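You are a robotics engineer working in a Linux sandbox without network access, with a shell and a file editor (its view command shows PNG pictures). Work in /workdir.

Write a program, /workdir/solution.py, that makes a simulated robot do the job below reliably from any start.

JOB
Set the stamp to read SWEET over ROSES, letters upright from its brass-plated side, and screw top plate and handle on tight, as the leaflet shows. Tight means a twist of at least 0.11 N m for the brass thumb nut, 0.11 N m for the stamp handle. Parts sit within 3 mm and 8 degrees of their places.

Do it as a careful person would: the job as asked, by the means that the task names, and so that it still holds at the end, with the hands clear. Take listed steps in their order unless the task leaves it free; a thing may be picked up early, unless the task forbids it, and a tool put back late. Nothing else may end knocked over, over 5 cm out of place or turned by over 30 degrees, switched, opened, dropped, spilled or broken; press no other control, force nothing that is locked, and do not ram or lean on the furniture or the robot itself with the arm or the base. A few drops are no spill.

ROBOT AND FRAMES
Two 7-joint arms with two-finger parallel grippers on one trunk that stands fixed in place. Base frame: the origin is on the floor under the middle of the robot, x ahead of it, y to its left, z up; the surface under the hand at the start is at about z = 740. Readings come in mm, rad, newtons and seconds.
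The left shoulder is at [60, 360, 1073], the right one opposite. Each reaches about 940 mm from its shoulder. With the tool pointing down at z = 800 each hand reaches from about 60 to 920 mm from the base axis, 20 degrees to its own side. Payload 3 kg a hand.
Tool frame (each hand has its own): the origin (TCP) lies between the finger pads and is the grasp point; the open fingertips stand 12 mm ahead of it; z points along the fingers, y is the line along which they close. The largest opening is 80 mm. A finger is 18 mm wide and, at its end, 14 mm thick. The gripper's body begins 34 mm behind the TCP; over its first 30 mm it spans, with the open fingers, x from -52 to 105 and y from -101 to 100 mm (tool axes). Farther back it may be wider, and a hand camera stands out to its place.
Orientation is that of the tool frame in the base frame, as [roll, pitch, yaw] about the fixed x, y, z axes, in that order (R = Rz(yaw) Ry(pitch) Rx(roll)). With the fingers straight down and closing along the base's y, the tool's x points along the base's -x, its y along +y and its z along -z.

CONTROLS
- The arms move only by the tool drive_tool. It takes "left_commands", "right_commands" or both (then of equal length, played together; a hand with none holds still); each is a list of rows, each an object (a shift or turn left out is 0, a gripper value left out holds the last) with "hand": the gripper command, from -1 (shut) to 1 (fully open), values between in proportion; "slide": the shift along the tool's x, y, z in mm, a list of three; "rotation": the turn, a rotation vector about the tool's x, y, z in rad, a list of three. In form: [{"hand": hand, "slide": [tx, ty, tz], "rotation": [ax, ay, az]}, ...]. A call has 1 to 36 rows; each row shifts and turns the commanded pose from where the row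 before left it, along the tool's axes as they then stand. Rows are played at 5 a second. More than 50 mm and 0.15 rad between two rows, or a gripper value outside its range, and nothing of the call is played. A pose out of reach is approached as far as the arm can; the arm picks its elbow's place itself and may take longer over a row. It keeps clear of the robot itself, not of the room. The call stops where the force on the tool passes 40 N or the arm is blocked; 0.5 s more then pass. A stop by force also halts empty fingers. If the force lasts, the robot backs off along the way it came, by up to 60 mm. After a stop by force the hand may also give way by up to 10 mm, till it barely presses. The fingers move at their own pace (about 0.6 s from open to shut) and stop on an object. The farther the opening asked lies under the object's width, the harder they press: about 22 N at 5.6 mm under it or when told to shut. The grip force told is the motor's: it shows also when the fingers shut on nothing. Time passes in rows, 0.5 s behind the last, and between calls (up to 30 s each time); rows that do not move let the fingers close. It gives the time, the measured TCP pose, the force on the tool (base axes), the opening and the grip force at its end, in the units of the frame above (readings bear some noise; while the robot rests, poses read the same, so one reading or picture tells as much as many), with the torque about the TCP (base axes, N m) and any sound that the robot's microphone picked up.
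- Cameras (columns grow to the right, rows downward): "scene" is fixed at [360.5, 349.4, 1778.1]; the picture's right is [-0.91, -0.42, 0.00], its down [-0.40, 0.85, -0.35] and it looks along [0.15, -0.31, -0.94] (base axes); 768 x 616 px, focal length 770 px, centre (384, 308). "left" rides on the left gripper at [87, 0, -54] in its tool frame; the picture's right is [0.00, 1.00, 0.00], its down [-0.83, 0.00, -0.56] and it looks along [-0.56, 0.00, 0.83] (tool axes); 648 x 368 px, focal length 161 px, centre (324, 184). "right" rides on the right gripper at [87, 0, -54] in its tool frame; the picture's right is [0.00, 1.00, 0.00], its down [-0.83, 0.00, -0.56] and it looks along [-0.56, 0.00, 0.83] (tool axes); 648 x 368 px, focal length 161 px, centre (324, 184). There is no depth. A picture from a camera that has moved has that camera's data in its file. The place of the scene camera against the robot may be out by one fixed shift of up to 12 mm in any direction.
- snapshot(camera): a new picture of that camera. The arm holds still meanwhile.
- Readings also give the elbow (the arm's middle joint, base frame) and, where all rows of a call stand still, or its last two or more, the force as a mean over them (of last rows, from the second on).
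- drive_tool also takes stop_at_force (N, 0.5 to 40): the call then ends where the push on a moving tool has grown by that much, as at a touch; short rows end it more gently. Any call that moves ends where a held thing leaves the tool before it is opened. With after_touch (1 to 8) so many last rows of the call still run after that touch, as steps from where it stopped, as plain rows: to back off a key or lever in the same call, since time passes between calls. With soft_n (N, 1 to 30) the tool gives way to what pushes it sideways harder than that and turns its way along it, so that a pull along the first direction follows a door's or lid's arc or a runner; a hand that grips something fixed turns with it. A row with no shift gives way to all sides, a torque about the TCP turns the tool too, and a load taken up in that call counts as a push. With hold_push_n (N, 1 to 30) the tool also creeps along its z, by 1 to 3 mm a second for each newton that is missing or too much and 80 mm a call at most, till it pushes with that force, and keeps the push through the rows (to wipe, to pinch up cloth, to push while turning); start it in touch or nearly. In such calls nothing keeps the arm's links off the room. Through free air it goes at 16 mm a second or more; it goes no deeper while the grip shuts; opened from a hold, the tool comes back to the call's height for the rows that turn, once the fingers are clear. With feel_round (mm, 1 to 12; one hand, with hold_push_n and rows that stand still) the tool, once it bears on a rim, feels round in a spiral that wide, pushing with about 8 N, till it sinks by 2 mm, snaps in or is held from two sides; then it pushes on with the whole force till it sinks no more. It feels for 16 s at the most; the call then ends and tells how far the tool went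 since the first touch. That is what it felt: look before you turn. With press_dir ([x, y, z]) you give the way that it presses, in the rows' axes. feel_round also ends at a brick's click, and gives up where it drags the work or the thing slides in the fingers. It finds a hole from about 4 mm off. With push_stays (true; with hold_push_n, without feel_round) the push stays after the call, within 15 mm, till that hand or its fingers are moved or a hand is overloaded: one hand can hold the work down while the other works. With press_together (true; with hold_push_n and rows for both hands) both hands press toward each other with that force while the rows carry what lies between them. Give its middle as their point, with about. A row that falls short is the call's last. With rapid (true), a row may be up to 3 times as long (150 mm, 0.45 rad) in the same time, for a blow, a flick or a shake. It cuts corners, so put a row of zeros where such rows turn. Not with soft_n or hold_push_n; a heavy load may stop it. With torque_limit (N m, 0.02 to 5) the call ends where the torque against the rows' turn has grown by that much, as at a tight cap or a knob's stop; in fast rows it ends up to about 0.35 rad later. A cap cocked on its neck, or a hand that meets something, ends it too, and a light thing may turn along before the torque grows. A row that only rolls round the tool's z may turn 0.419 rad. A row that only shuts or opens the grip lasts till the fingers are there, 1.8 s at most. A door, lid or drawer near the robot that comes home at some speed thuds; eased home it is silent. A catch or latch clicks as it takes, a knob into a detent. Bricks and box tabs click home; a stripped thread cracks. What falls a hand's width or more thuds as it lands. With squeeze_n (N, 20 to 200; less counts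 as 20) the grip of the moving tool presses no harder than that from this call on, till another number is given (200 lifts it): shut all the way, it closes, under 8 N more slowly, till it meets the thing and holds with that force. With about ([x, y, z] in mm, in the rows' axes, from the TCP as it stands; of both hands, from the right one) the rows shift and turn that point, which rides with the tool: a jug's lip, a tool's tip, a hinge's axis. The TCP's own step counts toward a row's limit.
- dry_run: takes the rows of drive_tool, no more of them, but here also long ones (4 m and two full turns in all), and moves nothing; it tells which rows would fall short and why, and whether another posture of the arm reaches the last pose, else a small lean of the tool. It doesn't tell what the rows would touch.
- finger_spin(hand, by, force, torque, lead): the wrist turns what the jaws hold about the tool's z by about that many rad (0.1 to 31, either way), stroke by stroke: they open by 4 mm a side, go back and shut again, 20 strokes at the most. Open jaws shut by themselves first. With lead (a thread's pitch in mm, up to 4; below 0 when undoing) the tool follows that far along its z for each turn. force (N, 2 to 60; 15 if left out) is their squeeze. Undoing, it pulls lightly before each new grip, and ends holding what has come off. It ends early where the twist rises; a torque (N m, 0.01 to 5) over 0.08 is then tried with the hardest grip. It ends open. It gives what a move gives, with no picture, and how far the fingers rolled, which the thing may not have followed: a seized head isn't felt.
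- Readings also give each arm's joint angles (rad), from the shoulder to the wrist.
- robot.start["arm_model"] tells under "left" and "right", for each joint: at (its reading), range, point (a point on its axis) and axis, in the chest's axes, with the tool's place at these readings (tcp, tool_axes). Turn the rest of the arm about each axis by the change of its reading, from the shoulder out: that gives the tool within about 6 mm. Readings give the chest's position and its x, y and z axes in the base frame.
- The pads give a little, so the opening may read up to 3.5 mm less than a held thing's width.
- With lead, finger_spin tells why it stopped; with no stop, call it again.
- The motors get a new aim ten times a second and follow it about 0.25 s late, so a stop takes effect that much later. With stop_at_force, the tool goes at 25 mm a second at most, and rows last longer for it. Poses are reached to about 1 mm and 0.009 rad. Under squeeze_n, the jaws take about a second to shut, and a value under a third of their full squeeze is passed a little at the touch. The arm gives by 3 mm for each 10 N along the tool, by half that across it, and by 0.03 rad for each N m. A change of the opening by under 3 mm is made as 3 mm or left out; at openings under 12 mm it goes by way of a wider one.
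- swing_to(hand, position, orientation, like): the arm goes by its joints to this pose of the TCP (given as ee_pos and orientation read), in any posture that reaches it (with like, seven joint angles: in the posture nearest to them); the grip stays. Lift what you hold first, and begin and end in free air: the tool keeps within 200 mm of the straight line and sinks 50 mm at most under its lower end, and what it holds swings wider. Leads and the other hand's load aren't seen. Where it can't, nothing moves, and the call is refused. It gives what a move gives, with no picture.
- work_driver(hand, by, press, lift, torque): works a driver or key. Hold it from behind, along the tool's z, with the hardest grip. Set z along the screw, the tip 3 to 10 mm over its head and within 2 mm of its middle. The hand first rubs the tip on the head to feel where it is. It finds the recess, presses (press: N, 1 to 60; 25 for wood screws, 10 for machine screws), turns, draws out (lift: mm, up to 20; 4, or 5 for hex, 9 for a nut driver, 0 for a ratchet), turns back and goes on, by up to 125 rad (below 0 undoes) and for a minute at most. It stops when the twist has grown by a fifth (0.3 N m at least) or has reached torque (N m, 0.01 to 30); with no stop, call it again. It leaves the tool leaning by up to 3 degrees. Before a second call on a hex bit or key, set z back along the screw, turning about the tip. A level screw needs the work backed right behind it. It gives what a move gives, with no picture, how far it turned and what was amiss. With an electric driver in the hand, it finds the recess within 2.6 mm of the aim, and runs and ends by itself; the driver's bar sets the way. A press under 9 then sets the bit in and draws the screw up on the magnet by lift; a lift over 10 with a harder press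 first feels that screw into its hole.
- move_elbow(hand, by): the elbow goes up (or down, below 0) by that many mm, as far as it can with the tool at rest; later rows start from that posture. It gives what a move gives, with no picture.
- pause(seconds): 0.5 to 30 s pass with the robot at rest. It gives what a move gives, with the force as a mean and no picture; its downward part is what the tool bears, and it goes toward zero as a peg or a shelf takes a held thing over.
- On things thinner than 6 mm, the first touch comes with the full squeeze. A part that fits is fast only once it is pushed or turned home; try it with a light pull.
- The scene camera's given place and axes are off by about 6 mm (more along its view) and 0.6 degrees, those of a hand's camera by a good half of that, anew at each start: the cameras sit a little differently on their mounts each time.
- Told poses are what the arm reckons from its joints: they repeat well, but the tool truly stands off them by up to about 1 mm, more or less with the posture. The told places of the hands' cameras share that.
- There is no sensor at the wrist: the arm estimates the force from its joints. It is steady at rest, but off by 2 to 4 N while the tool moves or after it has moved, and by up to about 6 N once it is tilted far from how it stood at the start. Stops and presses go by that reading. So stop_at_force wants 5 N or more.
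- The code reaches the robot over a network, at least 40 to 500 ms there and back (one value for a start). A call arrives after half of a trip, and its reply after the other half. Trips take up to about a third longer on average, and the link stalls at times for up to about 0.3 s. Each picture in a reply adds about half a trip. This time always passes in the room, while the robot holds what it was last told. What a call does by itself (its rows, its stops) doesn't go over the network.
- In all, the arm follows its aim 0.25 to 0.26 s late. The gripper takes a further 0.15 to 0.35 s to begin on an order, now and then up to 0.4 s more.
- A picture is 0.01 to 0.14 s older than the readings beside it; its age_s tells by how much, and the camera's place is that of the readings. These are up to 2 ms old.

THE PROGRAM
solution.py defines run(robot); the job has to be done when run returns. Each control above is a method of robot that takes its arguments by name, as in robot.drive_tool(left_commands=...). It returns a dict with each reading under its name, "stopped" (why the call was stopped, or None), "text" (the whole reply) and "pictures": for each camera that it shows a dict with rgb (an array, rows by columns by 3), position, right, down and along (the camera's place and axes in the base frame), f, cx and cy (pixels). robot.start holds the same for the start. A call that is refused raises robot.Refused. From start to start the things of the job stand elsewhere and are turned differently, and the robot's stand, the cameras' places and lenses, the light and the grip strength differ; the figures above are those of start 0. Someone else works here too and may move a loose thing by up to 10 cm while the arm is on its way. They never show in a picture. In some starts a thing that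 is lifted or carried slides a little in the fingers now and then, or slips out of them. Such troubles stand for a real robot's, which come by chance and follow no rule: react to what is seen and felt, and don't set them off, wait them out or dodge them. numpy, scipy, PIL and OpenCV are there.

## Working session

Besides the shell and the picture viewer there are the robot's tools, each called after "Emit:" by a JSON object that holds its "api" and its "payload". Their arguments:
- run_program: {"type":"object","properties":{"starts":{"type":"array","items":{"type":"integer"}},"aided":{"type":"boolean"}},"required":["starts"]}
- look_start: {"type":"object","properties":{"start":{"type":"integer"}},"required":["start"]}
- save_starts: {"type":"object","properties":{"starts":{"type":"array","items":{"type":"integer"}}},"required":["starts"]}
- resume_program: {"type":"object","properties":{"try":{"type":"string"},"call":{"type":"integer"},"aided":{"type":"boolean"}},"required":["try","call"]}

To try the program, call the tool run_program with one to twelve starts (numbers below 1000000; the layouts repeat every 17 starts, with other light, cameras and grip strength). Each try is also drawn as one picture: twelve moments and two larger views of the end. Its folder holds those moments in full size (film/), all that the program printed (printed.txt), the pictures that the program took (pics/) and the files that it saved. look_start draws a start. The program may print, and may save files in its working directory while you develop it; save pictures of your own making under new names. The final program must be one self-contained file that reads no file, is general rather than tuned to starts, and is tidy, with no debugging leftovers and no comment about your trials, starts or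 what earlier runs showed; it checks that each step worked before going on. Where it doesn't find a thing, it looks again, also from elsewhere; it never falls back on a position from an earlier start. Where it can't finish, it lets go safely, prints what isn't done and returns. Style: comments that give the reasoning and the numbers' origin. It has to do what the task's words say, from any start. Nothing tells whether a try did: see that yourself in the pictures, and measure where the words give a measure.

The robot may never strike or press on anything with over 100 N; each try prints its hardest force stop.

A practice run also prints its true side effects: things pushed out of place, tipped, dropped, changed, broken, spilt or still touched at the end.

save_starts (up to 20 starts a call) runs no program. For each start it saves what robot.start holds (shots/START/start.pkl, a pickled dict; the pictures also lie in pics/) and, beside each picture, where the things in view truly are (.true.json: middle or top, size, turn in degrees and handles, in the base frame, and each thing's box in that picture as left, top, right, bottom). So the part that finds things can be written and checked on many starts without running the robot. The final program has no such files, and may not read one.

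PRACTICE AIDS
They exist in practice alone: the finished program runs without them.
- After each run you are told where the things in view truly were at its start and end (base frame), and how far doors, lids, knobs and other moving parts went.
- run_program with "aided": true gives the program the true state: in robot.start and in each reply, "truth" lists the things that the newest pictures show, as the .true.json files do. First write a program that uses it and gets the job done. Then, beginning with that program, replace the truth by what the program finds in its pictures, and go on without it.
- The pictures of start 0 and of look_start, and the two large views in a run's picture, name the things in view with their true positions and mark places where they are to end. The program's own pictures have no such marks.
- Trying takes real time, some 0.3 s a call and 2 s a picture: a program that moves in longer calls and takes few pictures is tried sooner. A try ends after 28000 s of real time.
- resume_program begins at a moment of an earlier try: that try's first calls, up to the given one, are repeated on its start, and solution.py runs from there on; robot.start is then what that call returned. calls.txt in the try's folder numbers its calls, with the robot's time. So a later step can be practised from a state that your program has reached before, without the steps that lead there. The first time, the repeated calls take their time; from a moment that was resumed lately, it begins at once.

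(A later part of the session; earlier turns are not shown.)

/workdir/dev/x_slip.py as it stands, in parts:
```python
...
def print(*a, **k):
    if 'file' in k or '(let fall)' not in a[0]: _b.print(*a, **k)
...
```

Emit:
{"api": "run_program", "payload": {"starts": [2016,13,1007,150,2022,2023,2024,2025,2026,2027,2028,2029], "aided": true}}

```text
start 2016: the program ran to its end; ended at 1617 s after 742 calls; force stops 0; side effects: none; picture: runs/040_start2016/film.png
truly, at the start (base frame, mm): letter block middle [741.0, -239.0, 765.0], turned 40.0 degrees; letter block middle [653.0, 209.0, 765.0], turned -13.0 degrees; letter block middle [467.0, -203.0, 749.0], turned 34.0 degrees; letter block middle [555.0, 202.0, 765.0], turned -68.0 degrees; letter block middle [709.0, 301.0, 756.0], turned 174.0 degrees; letter block middle [459.0, -296.0, 749.0], turned 157.0 degrees; letter block middle [599.0, -151.0, 765.0], turned -1.0 degrees; letter block middle [506.0, 109.0, 765.0], turned 166.0 degrees; letter block middle [597.0, -196.0, 765.0], turned 54.0 degrees; letter block middle [619.0, 44.0, 765.0], turned -107.0 degrees; clear top plate middle [547.0, -60.0, 764.0], turned -90.0 degrees; brass thumb nut middle [609.0, 225.0, 756.0], turned -107.0 degrees; brass thumb nut middle [450.0, -135.0, 747.0], turned 99.0 degrees; stamp handle middle [408.0, 71.0, 753.0], turned -7.0 degrees; stamp holder middle [672.0, -60.0, 773.0], turned -90.0 degrees; stamp project board middle [617.0, -60.0, 748.0], turned -90.0 degrees
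truly, at the end (base frame, mm): letter block middle [655.0, -105.0, 767.0], turned -89.0 degrees; letter block middle [688.0, -37.0, 767.0], turned -89.0 degrees; letter block middle [655.0, -82.0, 767.0], turned -89.0 degrees; letter block middle [688.0, -59.0, 767.0], turned -89.0 degrees; letter block middle [689.0, -103.0, 767.0], turned -89.0 degrees; letter block middle [654.0, -16.0, 767.0], turned -89.0 degrees; letter block middle [654.0, -38.0, 767.0], turned -89.0 degrees; letter block middle [688.0, -15.0, 767.0], turned -89.0 degrees; letter block middle [689.0, -81.0, 767.0], turned -89.0 degrees; letter block middle [654.0, -60.0, 767.0], turned -88.0 degrees; clear top plate middle [672.0, -60.0, 790.0], turned -89.0 degrees; brass thumb nut middle [672.0, -127.0, 796.0], turned -115.0 degrees; brass thumb nut middle [671.0, 7.0, 796.0], turned -178.0 degrees; stamp handle middle [672.0, -60.0, 810.0], turned 106.0 degrees; floral cloth middle [744.0, -575.0, 766.0], its own corners [[787.0, -620.0, 740.0], [697.0, -714.0, 758.0], [612.0, -495.0, 740.0], [759.0, -393.0, 740.0]], 29% lying open
At letter 5 of SWEET: the block slipped out of the fingers.
At letter 1 of ROSES: the block slipped out of the fingers.
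The stamp is set and screwed tight.

start 13: the program ran to its end; ended at 1384 s after 651 calls; force stops 0; side effects: none; picture: runs/040_start13/film.png
truly, at the start (base frame, mm): letter block middle [736.0, -122.0, 765.0], turned -70.0 degrees; letter block middle [587.0, 331.0, 765.0], turned 142.0 degrees; letter block middle [549.0, -64.0, 765.0], turned -89.0 degrees; letter block middle [598.0, -44.0, 765.0], turned -164.0 degrees; letter block middle [475.0, 212.0, 756.0], turned -55.0 degrees; letter block middle [514.0, -91.0, 765.0], turned -11.0 degrees; letter block middle [811.0, -159.0, 756.0], turned 33.0 degrees; letter block middle [564.0, 383.0, 765.0], turned 162.0 degrees; letter block middle [493.0, -129.0, 765.0], turned 130.0 degrees; letter block middle [687.0, 460.0, 756.0], turned -136.0 degrees; clear top plate middle [547.0, 90.0, 764.0], turned -90.0 degrees; brass thumb nut middle [516.0, 201.0, 756.0], turned 170.0 degrees; brass thumb nut middle [558.0, -30.0, 756.0], turned 165.0 degrees; stamp handle middle [619.0, -195.0, 763.0], turned 15.0 degrees; stamp project board middle [617.0, 90.0, 748.0], turned -90.0 degrees; stamp holder middle [672.0, 90.0, 773.0], turned -90.0 degrees
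truly, at the end (base frame, mm): letter block middle [653.0, 45.0, 767.0], turned -90.0 degrees; letter block middle [688.0, 111.0, 767.0], turned -91.0 degrees; letter block middle [653.0, 67.0, 767.0], turned -91.0 degrees; letter block middle [688.0, 88.0, 767.0], turned -91.0 degrees; letter block middle [687.0, 45.0, 767.0], turned -90.0 degrees; letter block middle [654.0, 133.0, 767.0], turned -90.0 degrees; letter block middle [654.0, 111.0, 767.0], turned -91.0 degrees; letter block middle [654.0, 89.0, 767.0], turned -91.0 degrees; letter block middle [687.0, 67.0, 767.0], turned -91.0 degrees; letter block middle [688.0, 132.0, 767.0], turned -91.0 degrees; clear top plate middle [671.0, 89.0, 790.0], turned -90.0 degrees; brass thumb nut middle [670.0, 22.0, 796.0], turned 144.0 degrees; brass thumb nut middle [672.0, 156.0, 796.0], turned -175.0 degrees; stamp handle middle [671.0, 89.0, 810.0], turned -135.0 degrees; floral cloth middle [744.0, -425.0, 766.0], its own corners [[787.0, -470.0, 740.0], [697.0, -564.0, 759.0], [612.0, -345.0, 740.0], [759.0, -243.0, 740.0]], 29% lying open; blue t-shirt middle [488.0, -869.0, 742.0], its own corners (two of the hem, then the upper outer ends) [[233.0, -741.0, 742.0], [285.0, -1070.0, 742.0], [641.0, -1100.0, 743.0], [562.0, -602.0, 743.0]], the middle of its top edge [688.0, -837.0, 742.0], 100% lying open
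At letter 3 of ROSES: the block slipped out of the fingers.
The stamp is set and screwed tight.

start 1007: the program ran to its end; ended at 1621 s after 640 calls; force stops 0; side effects: none; picture: runs/040_start1007/film.png
truly, at the start (base frame, mm): letter block middle [516.0, -241.0, 765.0], turned 89.0 degrees; letter block middle [834.0, 207.0, 756.0], turned -112.0 degrees; letter block middle [684.0, -346.0, 765.0], turned 79.0 degrees; letter block middle [577.0, 149.0, 765.0], turned -42.0 degrees; letter block middle [538.0, 204.0, 765.0], turned 108.0 degrees; letter block middle [396.0, -240.0, 756.0], turned -62.0 degrees; letter block middle [720.0, -170.0, 765.0], turned -143.0 degrees; letter block middle [494.0, 120.0, 765.0], turned -96.0 degrees; letter block middle [499.0, -169.0, 765.0], turned -77.0 degrees; letter block middle [584.0, 50.0, 765.0], turned 0.0 degrees; clear top plate middle [547.0, -60.0, 764.0], turned -90.0 degrees; brass thumb nut middle [771.0, 295.0, 747.0], turned 13.0 degrees; brass thumb nut middle [734.0, 85.0, 756.0], turned 24.0 degrees; stamp handle middle [736.0, -338.0, 763.0], turned -78.0 degrees; stamp holder middle [672.0, -60.0, 773.0], turned -90.0 degrees; stamp project board middle [617.0, -60.0, 748.0], turned -90.0 degrees
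truly, at the end (base frame, mm): letter block middle [655.0, -104.0, 767.0], turned -91.0 degrees; letter block middle [688.0, -38.0, 767.0], turned -91.0 degrees; letter block middle [655.0, -82.0, 767.0], turned -90.0 degrees; letter block middle [688.0, -60.0, 767.0], turned -90.0 degrees; letter block middle [688.0, -104.0, 767.0], turned -91.0 degrees; letter block middle [655.0, -16.0, 767.0], turned -90.0 degrees; letter block middle [655.0, -38.0, 767.0], turned -91.0 degrees; letter block middle [689.0, -16.0, 767.0], turned -91.0 degrees; letter block middle [688.0, -82.0, 767.0], turned -90.0 degrees; letter block middle [655.0, -60.0, 767.0], turned -91.0 degrees; clear top plate middle [672.0, -60.0, 790.0], turned -91.0 degrees; brass thumb nut middle [672.0, 7.0, 796.0], turned -28.0 degrees; brass thumb nut middle [671.0, -127.0, 796.0], turned -78.0 degrees; stamp handle middle [672.0, -60.0, 810.0], turned 14.0 degrees; floral cloth middle [744.0, -575.0, 766.0], its own corners [[787.0, -620.0, 740.0], [697.0, -714.0, 758.0], [612.0, -495.0, 740.0], [759.0, -393.0, 740.0]], 29% lying open
At the handle: the grip on the handle failed.
The stamp is set and screwed tight.

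start 150: the program ran to its end; ended at 1650 s after 687 calls; force stops 0; side effects: none; picture: runs/040_start150/film.png
truly, at the start (base frame, mm): letter block middle [790.0, -282.0, 756.0], turned 70.0 degrees; letter block middle [508.0, 156.0, 765.0], turned 152.0 degrees; letter block middle [508.0, -154.0, 765.0], turned 176.0 degrees; letter block middle [581.0, 276.0, 765.0], turned 104.0 degrees; letter block middle [491.0, 105.0, 765.0], turned 117.0 degrees; letter block middle [629.0, -306.0, 765.0], turned 122.0 degrees; letter block middle [708.0, -299.0, 765.0], turned -44.0 degrees; letter block middle [634.0, 277.0, 765.0], turned -103.0 degrees; letter block middle [398.0, -102.0, 756.0], turned 150.0 degrees; letter block middle [736.0, 125.0, 765.0], turned -16.0 degrees; clear top plate middle [547.0, -10.0, 764.0], turned -90.0 degrees; brass thumb nut middle [726.0, 219.0, 756.0], turned 64.0 degrees; brass thumb nut middle [749.0, 305.0, 747.0], turned 13.0 degrees; stamp handle middle [455.0, -176.0, 753.0], turned -130.0 degrees; stamp project board middle [617.0, -10.0, 748.0], turned -90.0 degrees; stamp holder middle [672.0, -10.0, 773.0], turned -90.0 degrees
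truly, at the end (base frame, mm): letter block middle [655.0, -53.0, 767.0], turned -89.0 degrees; letter block middle [687.0, 13.0, 767.0], turned -89.0 degrees; letter block middle [688.0, -9.0, 767.0], turned -89.0 degrees; letter block middle [654.0, -31.0, 767.0], turned -90.0 degrees; letter block middle [689.0, -53.0, 767.0], turned -90.0 degrees; letter block middle [653.0, 35.0, 767.0], turned -90.0 degrees; letter block middle [653.0, 13.0, 767.0], turned -89.0 degrees; letter block middle [654.0, -9.0, 767.0], turned -89.0 degrees; letter block middle [688.0, -30.0, 767.0], turned -89.0 degrees; letter block middle [687.0, 35.0, 767.0], turned -89.0 degrees; clear top plate middle [672.0, -9.0, 790.0], turned -89.0 degrees; brass thumb nut middle [672.0, -76.0, 796.0], turned -33.0 degrees; brass thumb nut middle [671.0, 58.0, 796.0], turned 33.0 degrees; stamp handle middle [672.0, -9.0, 810.0], turned -117.0 degrees; floral cloth middle [744.0, -525.0, 766.0], its own corners [[788.0, -569.0, 740.0], [697.0, -663.0, 758.0], [612.0, -445.0, 740.0], [759.0, -343.0, 740.0]], 29% lying open
At letter 5 of SWEET: the grip on the block failed.
At the handle: the handle slipped out of the fingers.
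The stamp is set and screwed tight.

start 2022: the program ran to its end; ended at 1322 s after 529 calls; force stops 0; side effects: none; picture: runs/040_start2022/film.png
truly, at the start (base frame, mm): letter block middle [781.0, -116.0, 765.0], turned -14.0 degrees; letter block middle [646.0, 221.0, 765.0], turned 1.0 degrees; letter block middle [626.0, -124.0, 765.0], turned 1.0 degrees; letter block middle [639.0, 306.0, 765.0], turned 36.0 degrees; letter block middle [770.0, 364.0, 765.0], turned 78.0 degrees; letter block middle [785.0, -156.0, 765.0], turned -161.0 degrees; letter block middle [619.0, -253.0, 756.0], turned 19.0 degrees; letter block middle [738.0, 450.0, 756.0], turned 9.0 degrees; letter block middle [599.0, -198.0, 765.0], turned 97.0 degrees; letter block middle [551.0, 312.0, 765.0], turned -155.0 degrees; clear top plate middle [597.0, 90.0, 764.0], turned -90.0 degrees; brass thumb nut middle [558.0, 235.0, 756.0], turned -113.0 degrees; brass thumb nut middle [678.0, 364.0, 756.0], turned -72.0 degrees; stamp handle middle [558.0, -64.0, 763.0], turned -19.0 degrees; stamp project board middle [667.0, 90.0, 748.0], turned -90.0 degrees; stamp holder middle [722.0, 90.0, 773.0], turned -90.0 degrees
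truly, at the end (base frame, mm): letter block middle [705.0, 46.0, 767.0], turned -91.0 degrees; letter block middle [739.0, 112.0, 767.0], turned -91.0 degrees; letter block middle [739.0, 68.0, 767.0], turned -91.0 degrees; letter block middle [739.0, 90.0, 767.0], turned -90.0 degrees; letter block middle [739.0, 46.0, 767.0], turned -91.0 degrees; letter block middle [705.0, 134.0, 767.0], turned -91.0 degrees; letter block middle [705.0, 112.0, 767.0], turned -90.0 degrees; letter block middle [739.0, 134.0, 767.0], turned -91.0 degrees; letter block middle [705.0, 68.0, 767.0], turned -91.0 degrees; letter block middle [705.0, 90.0, 767.0], turned -91.0 degrees; clear top plate middle [723.0, 90.0, 790.0], turned -91.0 degrees; brass thumb nut middle [723.0, 157.0, 796.0], turned -126.0 degrees; brass thumb nut middle [722.0, 23.0, 796.0], turned -49.0 degrees; stamp handle middle [723.0, 90.0, 810.0], turned -16.0 degrees; floral cloth middle [794.0, -425.0, 766.0], its own corners [[838.0, -469.0, 740.0], [747.0, -563.0, 758.0], [662.0, -345.0, 740.0], [809.0, -243.0, 740.0]], 29% lying open; blue t-shirt middle [539.0, -869.0, 742.0], its own corners (two of the hem, then the upper outer ends) [[284.0, -741.0, 742.0], [336.0, -1070.0, 742.0], [691.0, -1100.0, 743.0], [612.0, -602.0, 743.0]], the middle of its top edge [739.0, -837.0, 742.0], 100% lying open
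The stamp is set and screwed tight.

start 2023: the program ran to its end; ended at 1624 s after 597 calls; force stops 0; side effects: none; picture: runs/040_start2023/film.png
truly, at the start (base frame, mm): letter block middle [553.0, -195.0, 765.0], turned 14.0 degrees; letter block middle [730.0, 209.0, 765.0], turned 90.0 degrees; letter block middle [787.0, -243.0, 749.0], turned 18.0 degrees; letter block middle [665.0, 391.0, 756.0], turned -176.0 degrees; letter block middle [538.0, 191.0, 765.0], turned 25.0 degrees; letter block middle [411.0, -111.0, 756.0], turned -4.0 degrees; letter block middle [453.0, -154.0, 756.0], turned 135.0 degrees; letter block middle [576.0, 165.0, 765.0], turned 82.0 degrees; letter block middle [427.0, -228.0, 756.0], turned 120.0 degrees; letter block middle [543.0, 246.0, 765.0], turned -95.0 degrees; clear top plate middle [547.0, 40.0, 764.0], turned -90.0 degrees; brass thumb nut middle [470.0, -58.0, 747.0], turned 144.0 degrees; brass thumb nut middle [597.0, 329.0, 756.0], turned -45.0 degrees; stamp handle middle [698.0, -238.0, 762.0], turned 159.0 degrees; stamp project board middle [617.0, 40.0, 748.0], turned -90.0 degrees; stamp holder middle [672.0, 40.0, 773.0], turned -90.0 degrees
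truly, at the end (base frame, mm): letter block middle [654.0, 39.0, 767.0], turned -90.0 degrees; letter block middle [688.0, 61.0, 767.0], turned -90.0 degrees; letter block middle [654.0, 17.0, 767.0], turned -89.0 degrees; letter block middle [688.0, 39.0, 767.0], turned -90.0 degrees; letter block middle [689.0, -5.0, 767.0], turned -89.0 degrees; letter block middle [653.0, 83.0, 767.0], turned -90.0 degrees; letter block middle [654.0, 61.0, 767.0], turned -90.0 degrees; letter block middle [655.0, -5.0, 767.0], turned -89.0 degrees; letter block middle [688.0, 17.0, 767.0], turned -90.0 degrees; letter block middle [687.0, 83.0, 767.0], turned -90.0 degrees; clear top plate middle [670.0, 38.0, 790.0], turned -89.0 degrees; brass thumb nut middle [672.0, -28.0, 796.0], turned -134.0 degrees; brass thumb nut middle [671.0, 106.0, 796.0], turned -52.0 degrees; stamp handle middle [670.0, 38.0, 810.0], turned 45.0 degrees; floral cloth middle [744.0, -475.0, 766.0], its own corners [[787.0, -520.0, 740.0], [697.0, -614.0, 758.0], [612.0, -395.0, 740.0], [759.0, -293.0, 740.0]], 29% lying open; blue t-shirt middle [488.0, -919.0, 742.0], its own corners (two of the hem, then the upper outer ends) [[233.0, -791.0, 742.0], [285.0, -1120.0, 742.0], [641.0, -1150.0, 743.0], [562.0, -652.0, 743.0]], the middle of its top edge [688.0, -887.0, 742.0], 100% lying open
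The stamp is set and screwed tight.

start 2024: the program ran to its end; ended at 1423 s after 604 calls; force stops 0; side effects: none; picture: runs/040_start2024/film.png
truly, at the start (base frame, mm): letter block middle [589.0, -111.0, 765.0], turned 165.0 degrees; letter block middle [822.0, 387.0, 756.0], turned -21.0 degrees; letter block middle [745.0, -9.0, 765.0], turned 14.0 degrees; letter block middle [583.0, 215.0, 765.0], turned -16.0 degrees; letter block middle [494.0, 282.0, 765.0], turned 78.0 degrees; letter block middle [521.0, -17.0, 765.0], turned 174.0 degrees; letter block middle [687.0, -13.0, 765.0], turned -170.0 degrees; letter block middle [810.0, 350.0, 756.0], turned 180.0 degrees; letter block middle [641.0, -181.0, 765.0], turned -159.0 degrees; letter block middle [639.0, 450.0, 756.0], turned -105.0 degrees; clear top plate middle [547.0, 90.0, 764.0], turned -90.0 degrees; brass thumb nut middle [690.0, 462.0, 747.0], turned 30.0 degrees; brass thumb nut middle [439.0, 200.0, 747.0], turned -4.0 degrees; stamp handle middle [584.0, -173.0, 763.0], turned -166.0 degrees; stamp project board middle [617.0, 90.0, 748.0], turned -90.0 degrees; stamp holder middle [672.0, 90.0, 773.0], turned -90.0 degrees
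truly, at the end (base frame, mm): letter block middle [688.0, 134.0, 767.0], turned -89.0 degrees; letter block middle [688.0, 112.0, 767.0], turned -89.0 degrees; letter block middle [655.0, 67.0, 767.0], turned -89.0 degrees; letter block middle [688.0, 90.0, 767.0], turned -90.0 degrees; letter block middle [689.0, 46.0, 767.0], turned -89.0 degrees; letter block middle [654.0, 134.0, 767.0], turned -89.0 degrees; letter block middle [654.0, 112.0, 767.0], turned -89.0 degrees; letter block middle [655.0, 46.0, 767.0], turned -90.0 degrees; letter block middle [689.0, 68.0, 767.0], turned -89.0 degrees; letter block middle [655.0, 90.0, 767.0], turned -89.0 degrees; clear top plate middle [671.0, 88.0, 790.0], turned -90.0 degrees; brass thumb nut middle [671.0, 156.0, 796.0], turned -9.0 degrees; brass thumb nut middle [672.0, 22.0, 796.0], turned -22.0 degrees; stamp handle middle [671.0, 88.0, 810.0], turned 46.0 degrees; floral cloth middle [744.0, -425.0, 766.0], its own corners [[787.0, -470.0, 740.0], [697.0, -564.0, 758.0], [612.0, -345.0, 740.0], [759.0, -243.0, 740.0]], 29% lying open; blue t-shirt middle [488.0, -869.0, 742.0], its own corners (two of the hem, then the upper outer ends) [[233.0, -741.0, 742.0], [285.0, -1070.0, 742.0], [641.0, -1100.0, 743.0], [562.0, -602.0, 743.0]], the middle of its top edge [688.0, -837.0, 742.0], 100% lying open
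At letter 1 of SWEET: the block is not where it was.
The stamp is set and screwed tight.

start 2025: the program ran to its end; ended at 1547 s after 620 calls; force stops 0; side effects: none; picture: runs/040_start2025/film.png
truly, at the start (base frame, mm): letter block middle [456.0, -238.0, 756.0], turned 96.0 degrees; letter block middle [561.0, 150.0, 765.0], turned 3.0 degrees; letter block middle [767.0, -380.0, 749.0], turned -36.0 degrees; letter block middle [613.0, 116.0, 765.0], turned -180.0 degrees; letter block middle [599.0, 75.0, 765.0], turned 92.0 degrees; letter block middle [595.0, -290.0, 765.0], turned 167.0 degrees; letter block middle [518.0, -210.0, 756.0], turned -21.0 degrees; letter block middle [790.0, 100.0, 765.0], turned -16.0 degrees; letter block middle [648.0, -268.0, 765.0], turned -178.0 degrees; letter block middle [778.0, -172.0, 765.0], turned 73.0 degrees; clear top plate middle [613.0, -116.0, 763.0], turned 83.0 degrees; brass thumb nut middle [559.0, 230.0, 756.0], turned -21.0 degrees; brass thumb nut middle [746.0, 298.0, 747.0], turned 57.0 degrees; stamp handle middle [476.0, -134.0, 753.0], turned -9.0 degrees; stamp project board middle [667.0, -60.0, 748.0], turned -90.0 degrees; stamp holder middle [722.0, -60.0, 773.0], turned -90.0 degrees
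truly, at the end (base frame, mm): letter block middle [705.0, -60.0, 767.0], turned -90.0 degrees; letter block middle [739.0, -38.0, 767.0], turned -90.0 degrees; letter block middle [705.0, -82.0, 767.0], turned -90.0 degrees; letter block middle [739.0, -82.0, 767.0], turned -90.0 degrees; letter block middle [739.0, -104.0, 767.0], turned -90.0 degrees; letter block middle [705.0, -16.0, 767.0], turned -90.0 degrees; letter block middle [705.0, -38.0, 767.0], turned -90.0 degrees; letter block middle [705.0, -104.0, 767.0], turned -90.0 degrees; letter block middle [739.0, -60.0, 767.0], turned -90.0 degrees; letter block middle [739.0, -16.0, 767.0], turned -90.0 degrees; clear top plate middle [723.0, -60.0, 790.0], turned 91.0 degrees; brass thumb nut middle [723.0, -127.0, 796.0], turned -59.0 degrees; brass thumb nut middle [722.0, 7.0, 796.0], turned 40.0 degrees; stamp handle middle [723.0, -60.0, 810.0], turned 115.0 degrees; floral cloth middle [794.0, -575.0, 766.0], its own corners [[838.0, -619.0, 740.0], [747.0, -714.0, 759.0], [663.0, -495.0, 740.0], [809.0, -394.0, 740.0]], 29% lying open
At letter 5 of SWEET: the block slipped out of the fingers.
The stamp is set and screwed tight.

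start 2026: the program ran to its end; ended at 1465 s after 663 calls; force stops 0; side effects: none; picture: runs/040_start2026/film.png
truly, at the start (base frame, mm): letter block middle [870.0, -162.0, 756.0], turned 180.0 degrees; letter block middle [702.0, 308.0, 765.0], turned -87.0 degrees; letter block middle [705.0, -240.0, 765.0], turned 117.0 degrees; letter block middle [551.0, 265.0, 765.0], turned 69.0 degrees; letter block middle [496.0, 220.0, 765.0], turned 149.0 degrees; letter block middle [520.0, -76.0, 765.0], turned -54.0 degrees; letter block middle [659.0, -231.0, 765.0], turned 46.0 degrees; letter block middle [772.0, 365.0, 749.0], turned 55.0 degrees; letter block middle [570.0, -190.0, 765.0], turned -94.0 degrees; letter block middle [409.0, -56.0, 756.0], turned -105.0 degrees; clear top plate middle [547.0, 40.0, 764.0], turned -90.0 degrees; brass thumb nut middle [745.0, 155.0, 756.0], turned -129.0 degrees; brass thumb nut middle [527.0, 320.0, 756.0], turned 119.0 degrees; stamp handle middle [493.0, -168.0, 763.0], turned 54.0 degrees; stamp project board middle [617.0, 40.0, 748.0], turned -90.0 degrees; stamp holder middle [672.0, 40.0, 773.0], turned -90.0 degrees
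truly, at the end (base frame, mm): letter block middle [655.0, -4.0, 767.0], turned -89.0 degrees; letter block middle [688.0, 62.0, 767.0], turned -89.0 degrees; letter block middle [688.0, 18.0, 767.0], turned -89.0 degrees; letter block middle [654.0, 18.0, 767.0], turned -90.0 degrees; letter block middle [689.0, -4.0, 767.0], turned -89.0 degrees; letter block middle [654.0, 84.0, 767.0], turned -90.0 degrees; letter block middle [654.0, 62.0, 767.0], turned -89.0 degrees; letter block middle [654.0, 40.0, 767.0], turned -89.0 degrees; letter block middle [688.0, 40.0, 767.0], turned -89.0 degrees; letter block middle [688.0, 84.0, 767.0], turned -90.0 degrees; clear top plate middle [671.0, 40.0, 790.0], turned -90.0 degrees; brass thumb nut middle [671.0, 107.0, 796.0], turned 163.0 degrees; brass thumb nut middle [672.0, -27.0, 796.0], turned 81.0 degrees; stamp handle middle [671.0, 40.0, 810.0], turned -135.0 degrees; floral cloth middle [744.0, -475.0, 766.0], its own corners [[788.0, -519.0, 740.0], [697.0, -613.0, 758.0], [612.0, -395.0, 740.0], [759.0, -293.0, 740.0]], 29% lying open; blue t-shirt middle [489.0, -919.0, 742.0], its own corners (two of the hem, then the upper outer ends) [[234.0, -791.0, 742.0], [286.0, -1120.0, 742.0], [641.0, -1150.0, 743.0], [562.0, -652.0, 743.0]], the middle of its top edge [689.0, -887.0, 742.0], 100% lying open
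At letter 5 of SWEET: the block slipped out of the fingers.
The stamp is set and screwed tight.

start 2027: the program ran to its end; ended at 1320 s after 505 calls; force stops 0; side effects: none; picture: runs/040_start2027/film.png
truly, at the start (base frame, mm): letter block middle [516.0, -241.0, 765.0], turned 89.0 degrees; letter block middle [834.0, 208.0, 756.0], turned -112.0 degrees; letter block middle [684.0, -346.0, 765.0], turned 79.0 degrees; letter block middle [577.0, 149.0, 765.0], turned -42.0 degrees; letter block middle [538.0, 204.0, 765.0], turned 108.0 degrees; letter block middle [396.0, -240.0, 756.0], turned -62.0 degrees; letter block middle [720.0, -170.0, 765.0], turned -143.0 degrees; letter block middle [494.0, 120.0, 765.0], turned -96.0 degrees; letter block middle [499.0, -169.0, 765.0], turned -76.0 degrees; letter block middle [584.0, 50.0, 765.0], turned 0.0 degrees; clear top plate middle [547.0, -60.0, 764.0], turned -90.0 degrees; brass thumb nut middle [771.0, 295.0, 747.0], turned 13.0 degrees; brass thumb nut middle [734.0, 85.0, 756.0], turned 24.0 degrees; stamp handle middle [736.0, -338.0, 763.0], turned -78.0 degrees; stamp holder middle [672.0, -60.0, 773.0], turned -90.0 degrees; stamp project board middle [617.0, -60.0, 748.0], turned -90.0 degrees
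truly, at the end (base frame, mm): letter block middle [654.0, -104.0, 767.0], turned -89.0 degrees; letter block middle [688.0, -38.0, 767.0], turned -90.0 degrees; letter block middle [654.0, -82.0, 767.0], turned -90.0 degrees; letter block middle [688.0, -60.0, 767.0], turned -90.0 degrees; letter block middle [688.0, -104.0, 767.0], turned -89.0 degrees; letter block middle [653.0, -16.0, 767.0], turned -90.0 degrees; letter block middle [654.0, -38.0, 767.0], turned -90.0 degrees; letter block middle [688.0, -16.0, 767.0], turned -90.0 degrees; letter block middle [688.0, -82.0, 767.0], turned -89.0 degrees; letter block middle [654.0, -60.0, 767.0], turned -90.0 degrees; clear top plate middle [672.0, -59.0, 790.0], turned -90.0 degrees; brass thumb nut middle [671.0, 7.0, 796.0], turned -24.0 degrees; brass thumb nut middle [672.0, -127.0, 796.0], turned -77.0 degrees; stamp handle middle [672.0, -59.0, 810.0], turned 45.0 degrees; floral cloth middle [744.0, -575.0, 766.0], its own corners [[788.0, -619.0, 740.0], [697.0, -713.0, 758.0], [613.0, -495.0, 740.0], [759.0, -393.0, 740.0]], 29% lying open
The stamp is set and screwed tight.

start 2028: the program ran to its end; ended at 1310 s after 545 calls; force stops 0; side effects: none; picture: runs/040_start2028/film.png
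truly, at the start (base frame, mm): letter block middle [418.0, -122.0, 756.0], turned -66.0 degrees; letter block middle [623.0, 94.0, 765.0], turned 129.0 degrees; letter block middle [469.0, -245.0, 749.0], turned 30.0 degrees; letter block middle [579.0, 202.0, 765.0], turned -144.0 degrees; letter block middle [877.0, 242.0, 756.0], turned 53.0 degrees; letter block middle [730.0, 137.0, 765.0], turned -137.0 degrees; letter block middle [845.0, -283.0, 756.0], turned 148.0 degrees; letter block middle [710.0, 334.0, 756.0], turned 22.0 degrees; letter block middle [540.0, -276.0, 765.0], turned -53.0 degrees; letter block middle [721.0, -165.0, 765.0], turned 84.0 degrees; clear top plate middle [547.0, -10.0, 764.0], turned -90.0 degrees; brass thumb nut middle [780.0, 236.0, 747.0], turned -31.0 degrees; brass thumb nut middle [518.0, 164.0, 756.0], turned -22.0 degrees; stamp handle middle [541.0, -227.0, 763.0], turned 14.0 degrees; stamp holder middle [672.0, -10.0, 773.0], turned -90.0 degrees; stamp project board middle [617.0, -10.0, 748.0], turned -90.0 degrees
truly, at the end (base frame, mm): letter block middle [689.0, 34.0, 767.0], turned -90.0 degrees; letter block middle [689.0, 13.0, 767.0], turned -89.0 degrees; letter block middle [656.0, -32.0, 767.0], turned -90.0 degrees; letter block middle [690.0, -10.0, 767.0], turned -90.0 degrees; letter block middle [690.0, -53.0, 767.0], turned -90.0 degrees; letter block middle [656.0, 34.0, 767.0], turned -90.0 degrees; letter block middle [656.0, 13.0, 767.0], turned -90.0 degrees; letter block middle [656.0, -10.0, 767.0], turned -90.0 degrees; letter block middle [690.0, -32.0, 767.0], turned -90.0 degrees; letter block middle [656.0, -54.0, 767.0], turned -90.0 degrees; clear top plate middle [673.0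, -9.0, 790.0], turned -90.0 degrees; brass thumb nut middle [672.0, 58.0, 796.0], turned -99.0 degrees; brass thumb nut middle [673.0, -76.0, 796.0], turned -60.0 degrees; stamp handle middle [673.0, -9.0, 810.0], turned -134.0 degrees; floral cloth middle [744.0, -525.0, 766.0], its own corners [[788.0, -569.0, 740.0], [697.0, -663.0, 758.0], [612.0, -445.0, 740.0], [759.0, -343.0, 740.0]], 29% lying open
The stamp is set and screwed tight.

start 2029: the program ran to its end; ended at 2066 s after 939 calls; force stops 0; side effects: none; picture: runs/040_start2029/film.png
truly, at the start (base frame, mm): letter block middle [591.0, -89.0, 765.0], turned 97.0 degrees; letter block middle [682.0, 375.0, 765.0], turned -45.0 degrees; letter block middle [839.0, 56.0, 765.0], turned 4.0 degrees; letter block middle [723.0, 411.0, 765.0], turned -119.0 degrees; letter block middle [730.0, 503.0, 756.0], turned -87.0 degrees; letter block middle [836.0, -11.0, 765.0], turned 4.0 degrees; letter block middle [544.0, 38.0, 756.0], turned -28.0 degrees; letter block middle [662.0, 243.0, 765.0], turned 63.0 degrees; letter block middle [840.0, -130.0, 765.0], turned -151.0 degrees; letter block middle [546.0, 301.0, 749.0], turned -170.0 degrees; clear top plate middle [647.0, 140.0, 764.0], turned -90.0 degrees; brass thumb nut middle [621.0, 421.0, 756.0], turned 126.0 degrees; brass thumb nut middle [684.0, 316.0, 756.0], turned 149.0 degrees; stamp handle middle [665.0, 24.0, 763.0], turned 93.0 degrees; stamp project board middle [717.0, 140.0, 748.0], turned -90.0 degrees; stamp holder middle [772.0, 140.0, 773.0], turned -90.0 degrees
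truly, at the end (base frame, mm): letter block middle [753.0, 94.0, 767.0], turned -90.0 degrees; letter block middle [787.0, 160.0, 767.0], turned -90.0 degrees; letter block middle [787.0, 116.0, 767.0], turned -90.0 degrees; letter block middle [787.0, 138.0, 767.0], turned -90.0 degrees; letter block middle [787.0, 95.0, 767.0], turned -90.0 degrees; letter block middle [753.0, 182.0, 767.0], turned -90.0 degrees; letter block middle [753.0, 160.0, 767.0], turned -90.0 degrees; letter block middle [787.0, 182.0, 767.0], turned -90.0 degrees; letter block middle [753.0, 116.0, 767.0], turned -90.0 degrees; letter block middle [753.0, 138.0, 767.0], turned -90.0 degrees; clear top plate middle [772.0, 139.0, 790.0], turned 90.0 degrees; brass thumb nut middle [771.0, 72.0, 796.0], turned 85.0 degrees; brass thumb nut middle [771.0, 206.0, 796.0], turned 84.0 degrees; stamp handle middle [772.0, 139.0, 810.0], turned 155.0 degrees; blue t-shirt middle [588.0, -819.0, 742.0], its own corners (two of the hem, then the upper outer ends) [[333.0, -691.0, 742.0], [385.0, -1020.0, 742.0], [741.0, -1050.0, 743.0], [662.0, -552.0, 743.0]], the middle of its top edge [788.0, -787.0, 742.0], 100% lying open; floral cloth middle [844.0, -375.0, 766.0], its own corners [[887.0, -420.0, 740.0], [797.0, -514.0, 758.0], [712.0, -295.0, 740.0], [859.0, -193.0, 740.0]], 29% lying open
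At letter 1 of SWEET: the block is not where it was.
At letter 2 of SWEET: the block slipped out of the fingers.
At letter 3 of ROSES: the block slipped out of the fingers.
At the top plate: the top plate slipped out of the fingers.
The stamp is set and screwed tight.
```

```bash
cd /workdir; cat > dev/gauge.py <<'E'
import glob,re,sys,numpy as np
R={'nut':[],'handle':[]}
for f in sorted(sum([glob.glob(f'runs/{a}/trace.txt') for a in sys.argv[1:]],[])):
    kind=None; st=0
    for l in open(f):
        if '] ==  ' in l: kind='nut' if 'thumb' in l else 'handle' if 'handle' in l else None; st=0
        if not kind: continue
        if ' holder #' in l: st=1; cur=[f[5:19],None,[],[]]; R[kind].append(cur)
        elif st==1 and ' gap ' in l: cur[1]=l.split()[-1]; st=2
        elif st==2 and 'peck' in l: cur[2].append([float(x) for x in re.search(r'-> \[(.*?)\]',l).group(1).split()])
        elif st==2 and ' gap ' in l: cur[3].append(l.split()[-1])
for k,L in R.items():
    print(k,len(L),'gauge',np.round(np.sort([float(c[1]) for c in L if c[1] not in(None,'None')]),1))
    print(' last',np.round(np.sort([c[2][-1][2] for c in L if c[2]]),1))
    print(' earlier',np.round(np.sort([p[2] for c in L for p in c[2][:-1]]),1))
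    for c in L:
        if len(c[2])!=1 or k=='handle': print('   ',*c)
E
python3 dev/gauge.py '040*'; cat /tmp/t24.txt | cut -c1-400
```

```text
nut 24 gauge [-1.  -0.8 -0.6 -0.4 -0.2 -0.2 -0.1 -0.   0.   0.   0.1  0.1  0.1  0.2
  0.2  0.3  0.3  0.5  0.6  0.6  0.8  0.9  1.   3.2]
 last [4.3 4.3 4.5 4.5 4.6 4.6 4.6 4.7 4.7 4.7 4.7 4.7 4.7 4.7 4.8 4.8 4.8 4.8
 4.9 4.9 5.  5.  5.2 5.9]
 earlier [6.8]
    040_start1007/ 0.98 [[0.93, 0.32, 6.8], [-0.07, -0.78, 4.3]] ['4.1', '1.8', '0.0', '0.0']
handle 12 gauge [-1.2 -0.9 -0.8  0.1  0.2  0.2  0.3  0.4  0.4  0.4  0.4  3.5]
 last [2.4 2.4 2.6 2.7 2.7 2.7 2.8 5.1 6.1 6.8 7.  7. ]
 earlier [7.8 7.9]
    040_start1007/ 0.35 [[0.12, -0.12, 2.4]] ['1.8', '-0.1', '0.2']
    040_start13/tr -0.88 [[0.08, 0.17, 7.8], [0.08, -0.83, 7.0]] ['2.3', '0.2', '0.2']
    040_start150/t 0.18 [[0.61, 0.03, 2.8]] ['2.2', '0.5', '0.6']
    040_start2016/ 0.06 [[0.1, 0.01, 2.4]] ['1.9', '0.1', '0.5']
    040_start2022/ -0.75 [[0.27, -1.0, 2.6]] ['1.7', '0.0', '0.1']
    040_start2023/ 0.38 [[0.2, -0.59, 2.7]] ['2.1', '0.5', '0.3']
    040_start2024/ 3.52 [[0.41, -1.5, 2.7]] ['2.2', '0.5', '0.3']
    040_start2025/ 0.41 [[-0.29, -0.16, 7.0]] ['2.1', '0.3', '0.3']
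    040_start2026/ -1.18 [[-0.82, 0.38, 7.9], [0.68, -0.72, 6.8]] ['2.4', '0.5', '0.5']
    040_start2027/ 0.32 [[0.95, -0.12, 2.7]] ['1.9', '0.5', '0.2']
    040_start2028/ 0.21 [[0.19, -0.11, 6.1]] ['2.4', '0.2', '0.3']
    040_start2029/ 0.44 [[0.09, -0.06, 5.1]] ['2.1', '0.2', '0.4']
033:340:416 7 [blo 0.28 -> blo~119 0.54 [ 117. -131.   16.] kept True] - -
033:260:334 7 [blo 0.27 -> blo~119 0.53 [ 117. -131.   16.] kept True] - - -
033:422:501 7 [blo 0.26 -> blo~116 0.50 [ 117. -131.   16.] kept True] - - -
023_start68_714 3 
023_start70_590 3 -
023_start68_791 3 -
023_start72_574 3 - -
023_start72_494 3 -
023_start78_445 9 - - -
023_start74_530 5 -
023_start78_532 9 
023_start81_667 3 - -
023_start81_745 3 - -
026_start86_9999 12 - - [blo 0.29 -> blo~111 0.45 [-475.  198.  -12.] kept False T plate~0 e404]
026_start88_9999 10 - - -
026_start89_9999 12 -
026_start92_9999 10 
026_start94_9999 11 -
026_start97_9999 13 
028_start70_800 2 - - [blo 0.26 -> blo~81 0.39 [-474.  -22.   15.] kept False T andle~79 e234] -
028_start72_643 2 [blo 0.25 -> blo~83 0.33 [-471.    9.    6.] kept False T block~0 e454] -
028_start74_986 3 - [blo 0.19 -> blo~96 0.35 [-466.  136.    8.] kept False T b nut~0 e379]
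029_start70_1093 2 - -
028_start81_887 3 
029_start72_1463 3 -
029_start74_500 6 - -
030_start70_1361 1 -
029_start74_848 2 - -
030_start70_1433 1 - -
030_start76_563 3 -
011_start34 13 
030_start76_641 3 -
011_start36 13 
011_start39 13 
011_start40 13 
011_start43 13 
011_start44 13 
012_start37 13 
012_start41 13 
012_start38 13 - - - - - - - - - - - - - - -
012_start42 13 
012_start45 13 
012_start47 13 
012_start46 13 
012_start49 13 
012_start48 13 
012_start50 13 
```

```bash
cd /workdir; python3 - <<'E'
import glob,re,numpy as np
n=0; odd=[]
for f in sorted(glob.glob('runs/0[2-4]*/trace.txt')):
    L=open(f).read().split('\n'); step=''
    for i,l in enumerate(L):
        if '] ==  ' in l: step=l.split('==')[1].strip()
        m=re.search(r' gap (left|right) (\S+)',l)
        if m:
            n+=1
            if m.group(2)=='None' or float(m.group(2))>6 or float(m.group(2))<-2.5: odd.append((f[5:19],step,m.group(1),m.group(2),L[i+1][13:90]))
print(n); [print(o) for o in odd]
E
grep -h "MISHAP" runs/0[34]*/trace.txt runs/029*/trace.txt | sed 's/.*MISHAP in//' | sort | uniq -c | sort -rn
```

```text
1687
('020_start14/tr', 'the left thumb nut', 'left', 'None', '!!! MISHAP in screw the thumb nut is not on its stud')
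('028_start70/tr', 'the left thumb nut', 'left', 'None', ' !!! MISHAP in screw the left thumb nut is not seated')
('032_start1006/', 'the right thumb nut', 'left', '8.3', "     * finger_spin left None ['fingers rolled: 18.326', 'strokes: 7', 'ELBOW ")
('032_start1006/', 'the right thumb nut', 'left', '14.6', '!!! MISHAP in screw the right thumb nut is not seated')
     99  do (let fall)
     12  cross the block slipped out of the fingers
     10  confirm the block is not where it was
      7  confirm the thumb nut is not where it was
      7  choose its part was not found
      2  pick the grip on the thumb nut failed
      2  pick the grip on the handle failed
      2  pick the grip on the block failed
      2  pick the fingers met something over the thumb nut
      2  cross the top plate slipped out of the fingers
      2  cross the handle slipped out of the fingers
      1  screw the right thumb nut is not seated
      1  pick the fingers met something over the top plate
      1  confirm the top plate is not where it was
      1  confirm the handle is not where it was
```

```bash
cd /workdir; sed -n '608,632p' runs/032_start1006/calls.txt | tr '\n' ';'; cat > dev/x_probe.py <<'E'
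import numpy as np
def show(tag, r):
    print(tag, r.get("clock"), (r.get("stopped") or "")[:60], r.get("left_ee_pos"), r.get("left_orientation"), "F", r.get("left_contact_force"), r.get("left_width"), r.get("left_joint angles"), r.get("left_elbow"))
    for t in r.get("truth") or []:
        if any(w in t["name"] for w in ("nut",)): print("   ", t["name"], t["centre"], t["yaw"], t["tilt"])
def run(robot):
    show("start", robot.start)
    for k in range(3):
        r = robot.drive_tool(left_commands=[{"slide": [0, 0, 1.5]}] * 16, stop_at_force=6); show("down", dict(r, truth=None))
    robot.snapshot(camera="left")
E
cp dev/x_probe.py solution.py
```

```text
608 1110.6 s drive_tool;609 1110.7 s snapshot;610 1111.7 s drive_tool;611 1114.4 s drive_tool;612 1142.3 s finger_spin;613 1143.3 s drive_tool;614 1144.3 s drive_tool;615 1145.1 s drive_tool;616 1146.3 s drive_tool;617 1147.1 s drive_tool;618 1149.3 s drive_tool;619 1150.3 s drive_tool;620 1151.5 s drive_tool;621 1154.0 s drive_tool;622 1216.6 s finger_spin;623 1217.8 s drive_tool;624 1218.8 s drive_tool;625 1219.5 s drive_tool;626 1223.9 s drive_tool;627 1224.7 s drive_tool;628 1226.2 s drive_tool;629 1227.2 s drive_tool;630 1228.6 s drive_tool;631 1230.5 s drive_tool;632 1233.5 s drive_tool;
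```

Emit:
{"api": "resume_program", "payload": {"try": "032_start1006", "call": 627, "aided": true}}

```text
start 1006: the program ran to its end; ended at 1231 s after 4 calls; force stops 0; side effects: ts nut1 is still touched; picture: runs/041_start1006/film.png
truly, at the start (base frame, mm): letter block middle [870.0, -162.0, 756.0], turned 180.0 degrees; letter block middle [702.0, 308.0, 765.0], turned -87.0 degrees; letter block middle [705.0, -240.0, 765.0], turned 117.0 degrees; letter block middle [551.0, 265.0, 765.0], turned 69.0 degrees; letter block middle [496.0, 220.0, 765.0], turned 149.0 degrees; letter block middle [520.0, -76.0, 765.0], turned -54.0 degrees; letter block middle [659.0, -231.0, 765.0], turned 46.0 degrees; letter block middle [772.0, 365.0, 749.0], turned 55.0 degrees; letter block middle [570.0, -190.0, 765.0], turned -94.0 degrees; letter block middle [409.0, -56.0, 756.0], turned -105.0 degrees; clear top plate middle [547.0, 40.0, 764.0], turned -90.0 degrees; brass thumb nut middle [745.0, 155.0, 756.0], turned -129.0 degrees; brass thumb nut middle [527.0, 320.0, 756.0], turned 119.0 degrees; stamp handle middle [493.0, -168.0, 763.0], turned 54.0 degrees; stamp project board middle [617.0, 40.0, 748.0], turned -90.0 degrees; stamp holder middle [672.0, 40.0, 773.0], turned -90.0 degrees
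truly, at the end (base frame, mm): letter block middle [655.0, -3.0, 767.0], turned -91.0 degrees; letter block middle [690.0, 62.0, 767.0], turned -91.0 degrees; letter block middle [689.0, 19.0, 767.0], turned -90.0 degrees; letter block middle [655.0, 19.0, 767.0], turned -91.0 degrees; letter block middle [689.0, -3.0, 767.0], turned -91.0 degrees; letter block middle [656.0, 85.0, 767.0], turned -90.0 degrees; letter block middle [656.0, 63.0, 767.0], turned -91.0 degrees; letter block middle [655.0, 41.0, 767.0], turned -91.0 degrees; letter block middle [689.0, 41.0, 767.0], turned -90.0 degrees; letter block middle [690.0, 84.0, 767.0], turned -91.0 degrees; clear top plate middle [673.0, 41.0, 790.0], turned -90.0 degrees; brass thumb nut middle [671.0, -27.0, 798.0], turned 111.0 degrees; stamp handle middle [493.0, -168.0, 763.0], turned 53.0 degrees; stamp holder middle [672.0, 40.0, 773.0], turned -91.0 degrees; stamp project board middle [617.0, 40.0, 748.0], turned -90.0 degrees; stamp leaflet middle [887.0, 90.0, 873.0], turned -94.0 degrees
start 1224.7  [672.4, -26.2, 834.0] [3.141, -0.003, 1.559] F [-1.6, -0.4, -0.8] 0.0 [0.354, 0.855, 0.271, 1.431, -0.267, 0.894, -0.88] [324.8, 239.0, 1219.9]
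    brass thumb nut [673.0, 107.0, 796.0] 163.0 0
    brass thumb nut [671.0, -27.0, 798.0] 111.0 0
down 1226.2 stopped in row 4 (left hand): the force on the tool changed  [672.4, -26.4, 830.2] [3.141, -0.003, 1.559] F [0.6, -0.4, 0.2] 0.0 [0.354, 0.86, 0.269, 1.429, -0.267, 0.888, -0.878] [326.0, 238.1, 1219.0]
down 1229.3 stopped in row 12 (left hand): the force on the tool changed [671.8, -26.2, 817.2] [3.141, -0.003, 1.559] F [1.8, -2.0, 2.1] 0.0 [0.358, 0.883, 0.265, 1.428, -0.272, 0.869, -0.876] [327.9, 237.0, 1212.2]
down 1230.6 stopped in row 4 (left hand): the force on the tool changed  [672.0, -26.3, 817.2] [3.141, -0.003, 1.559] F [2.0, -1.3, 1.9] 0.0 [0.358, 0.883, 0.265, 1.426, -0.272, 0.871, -0.876] [328.9, 236.9, 1212.1]
```

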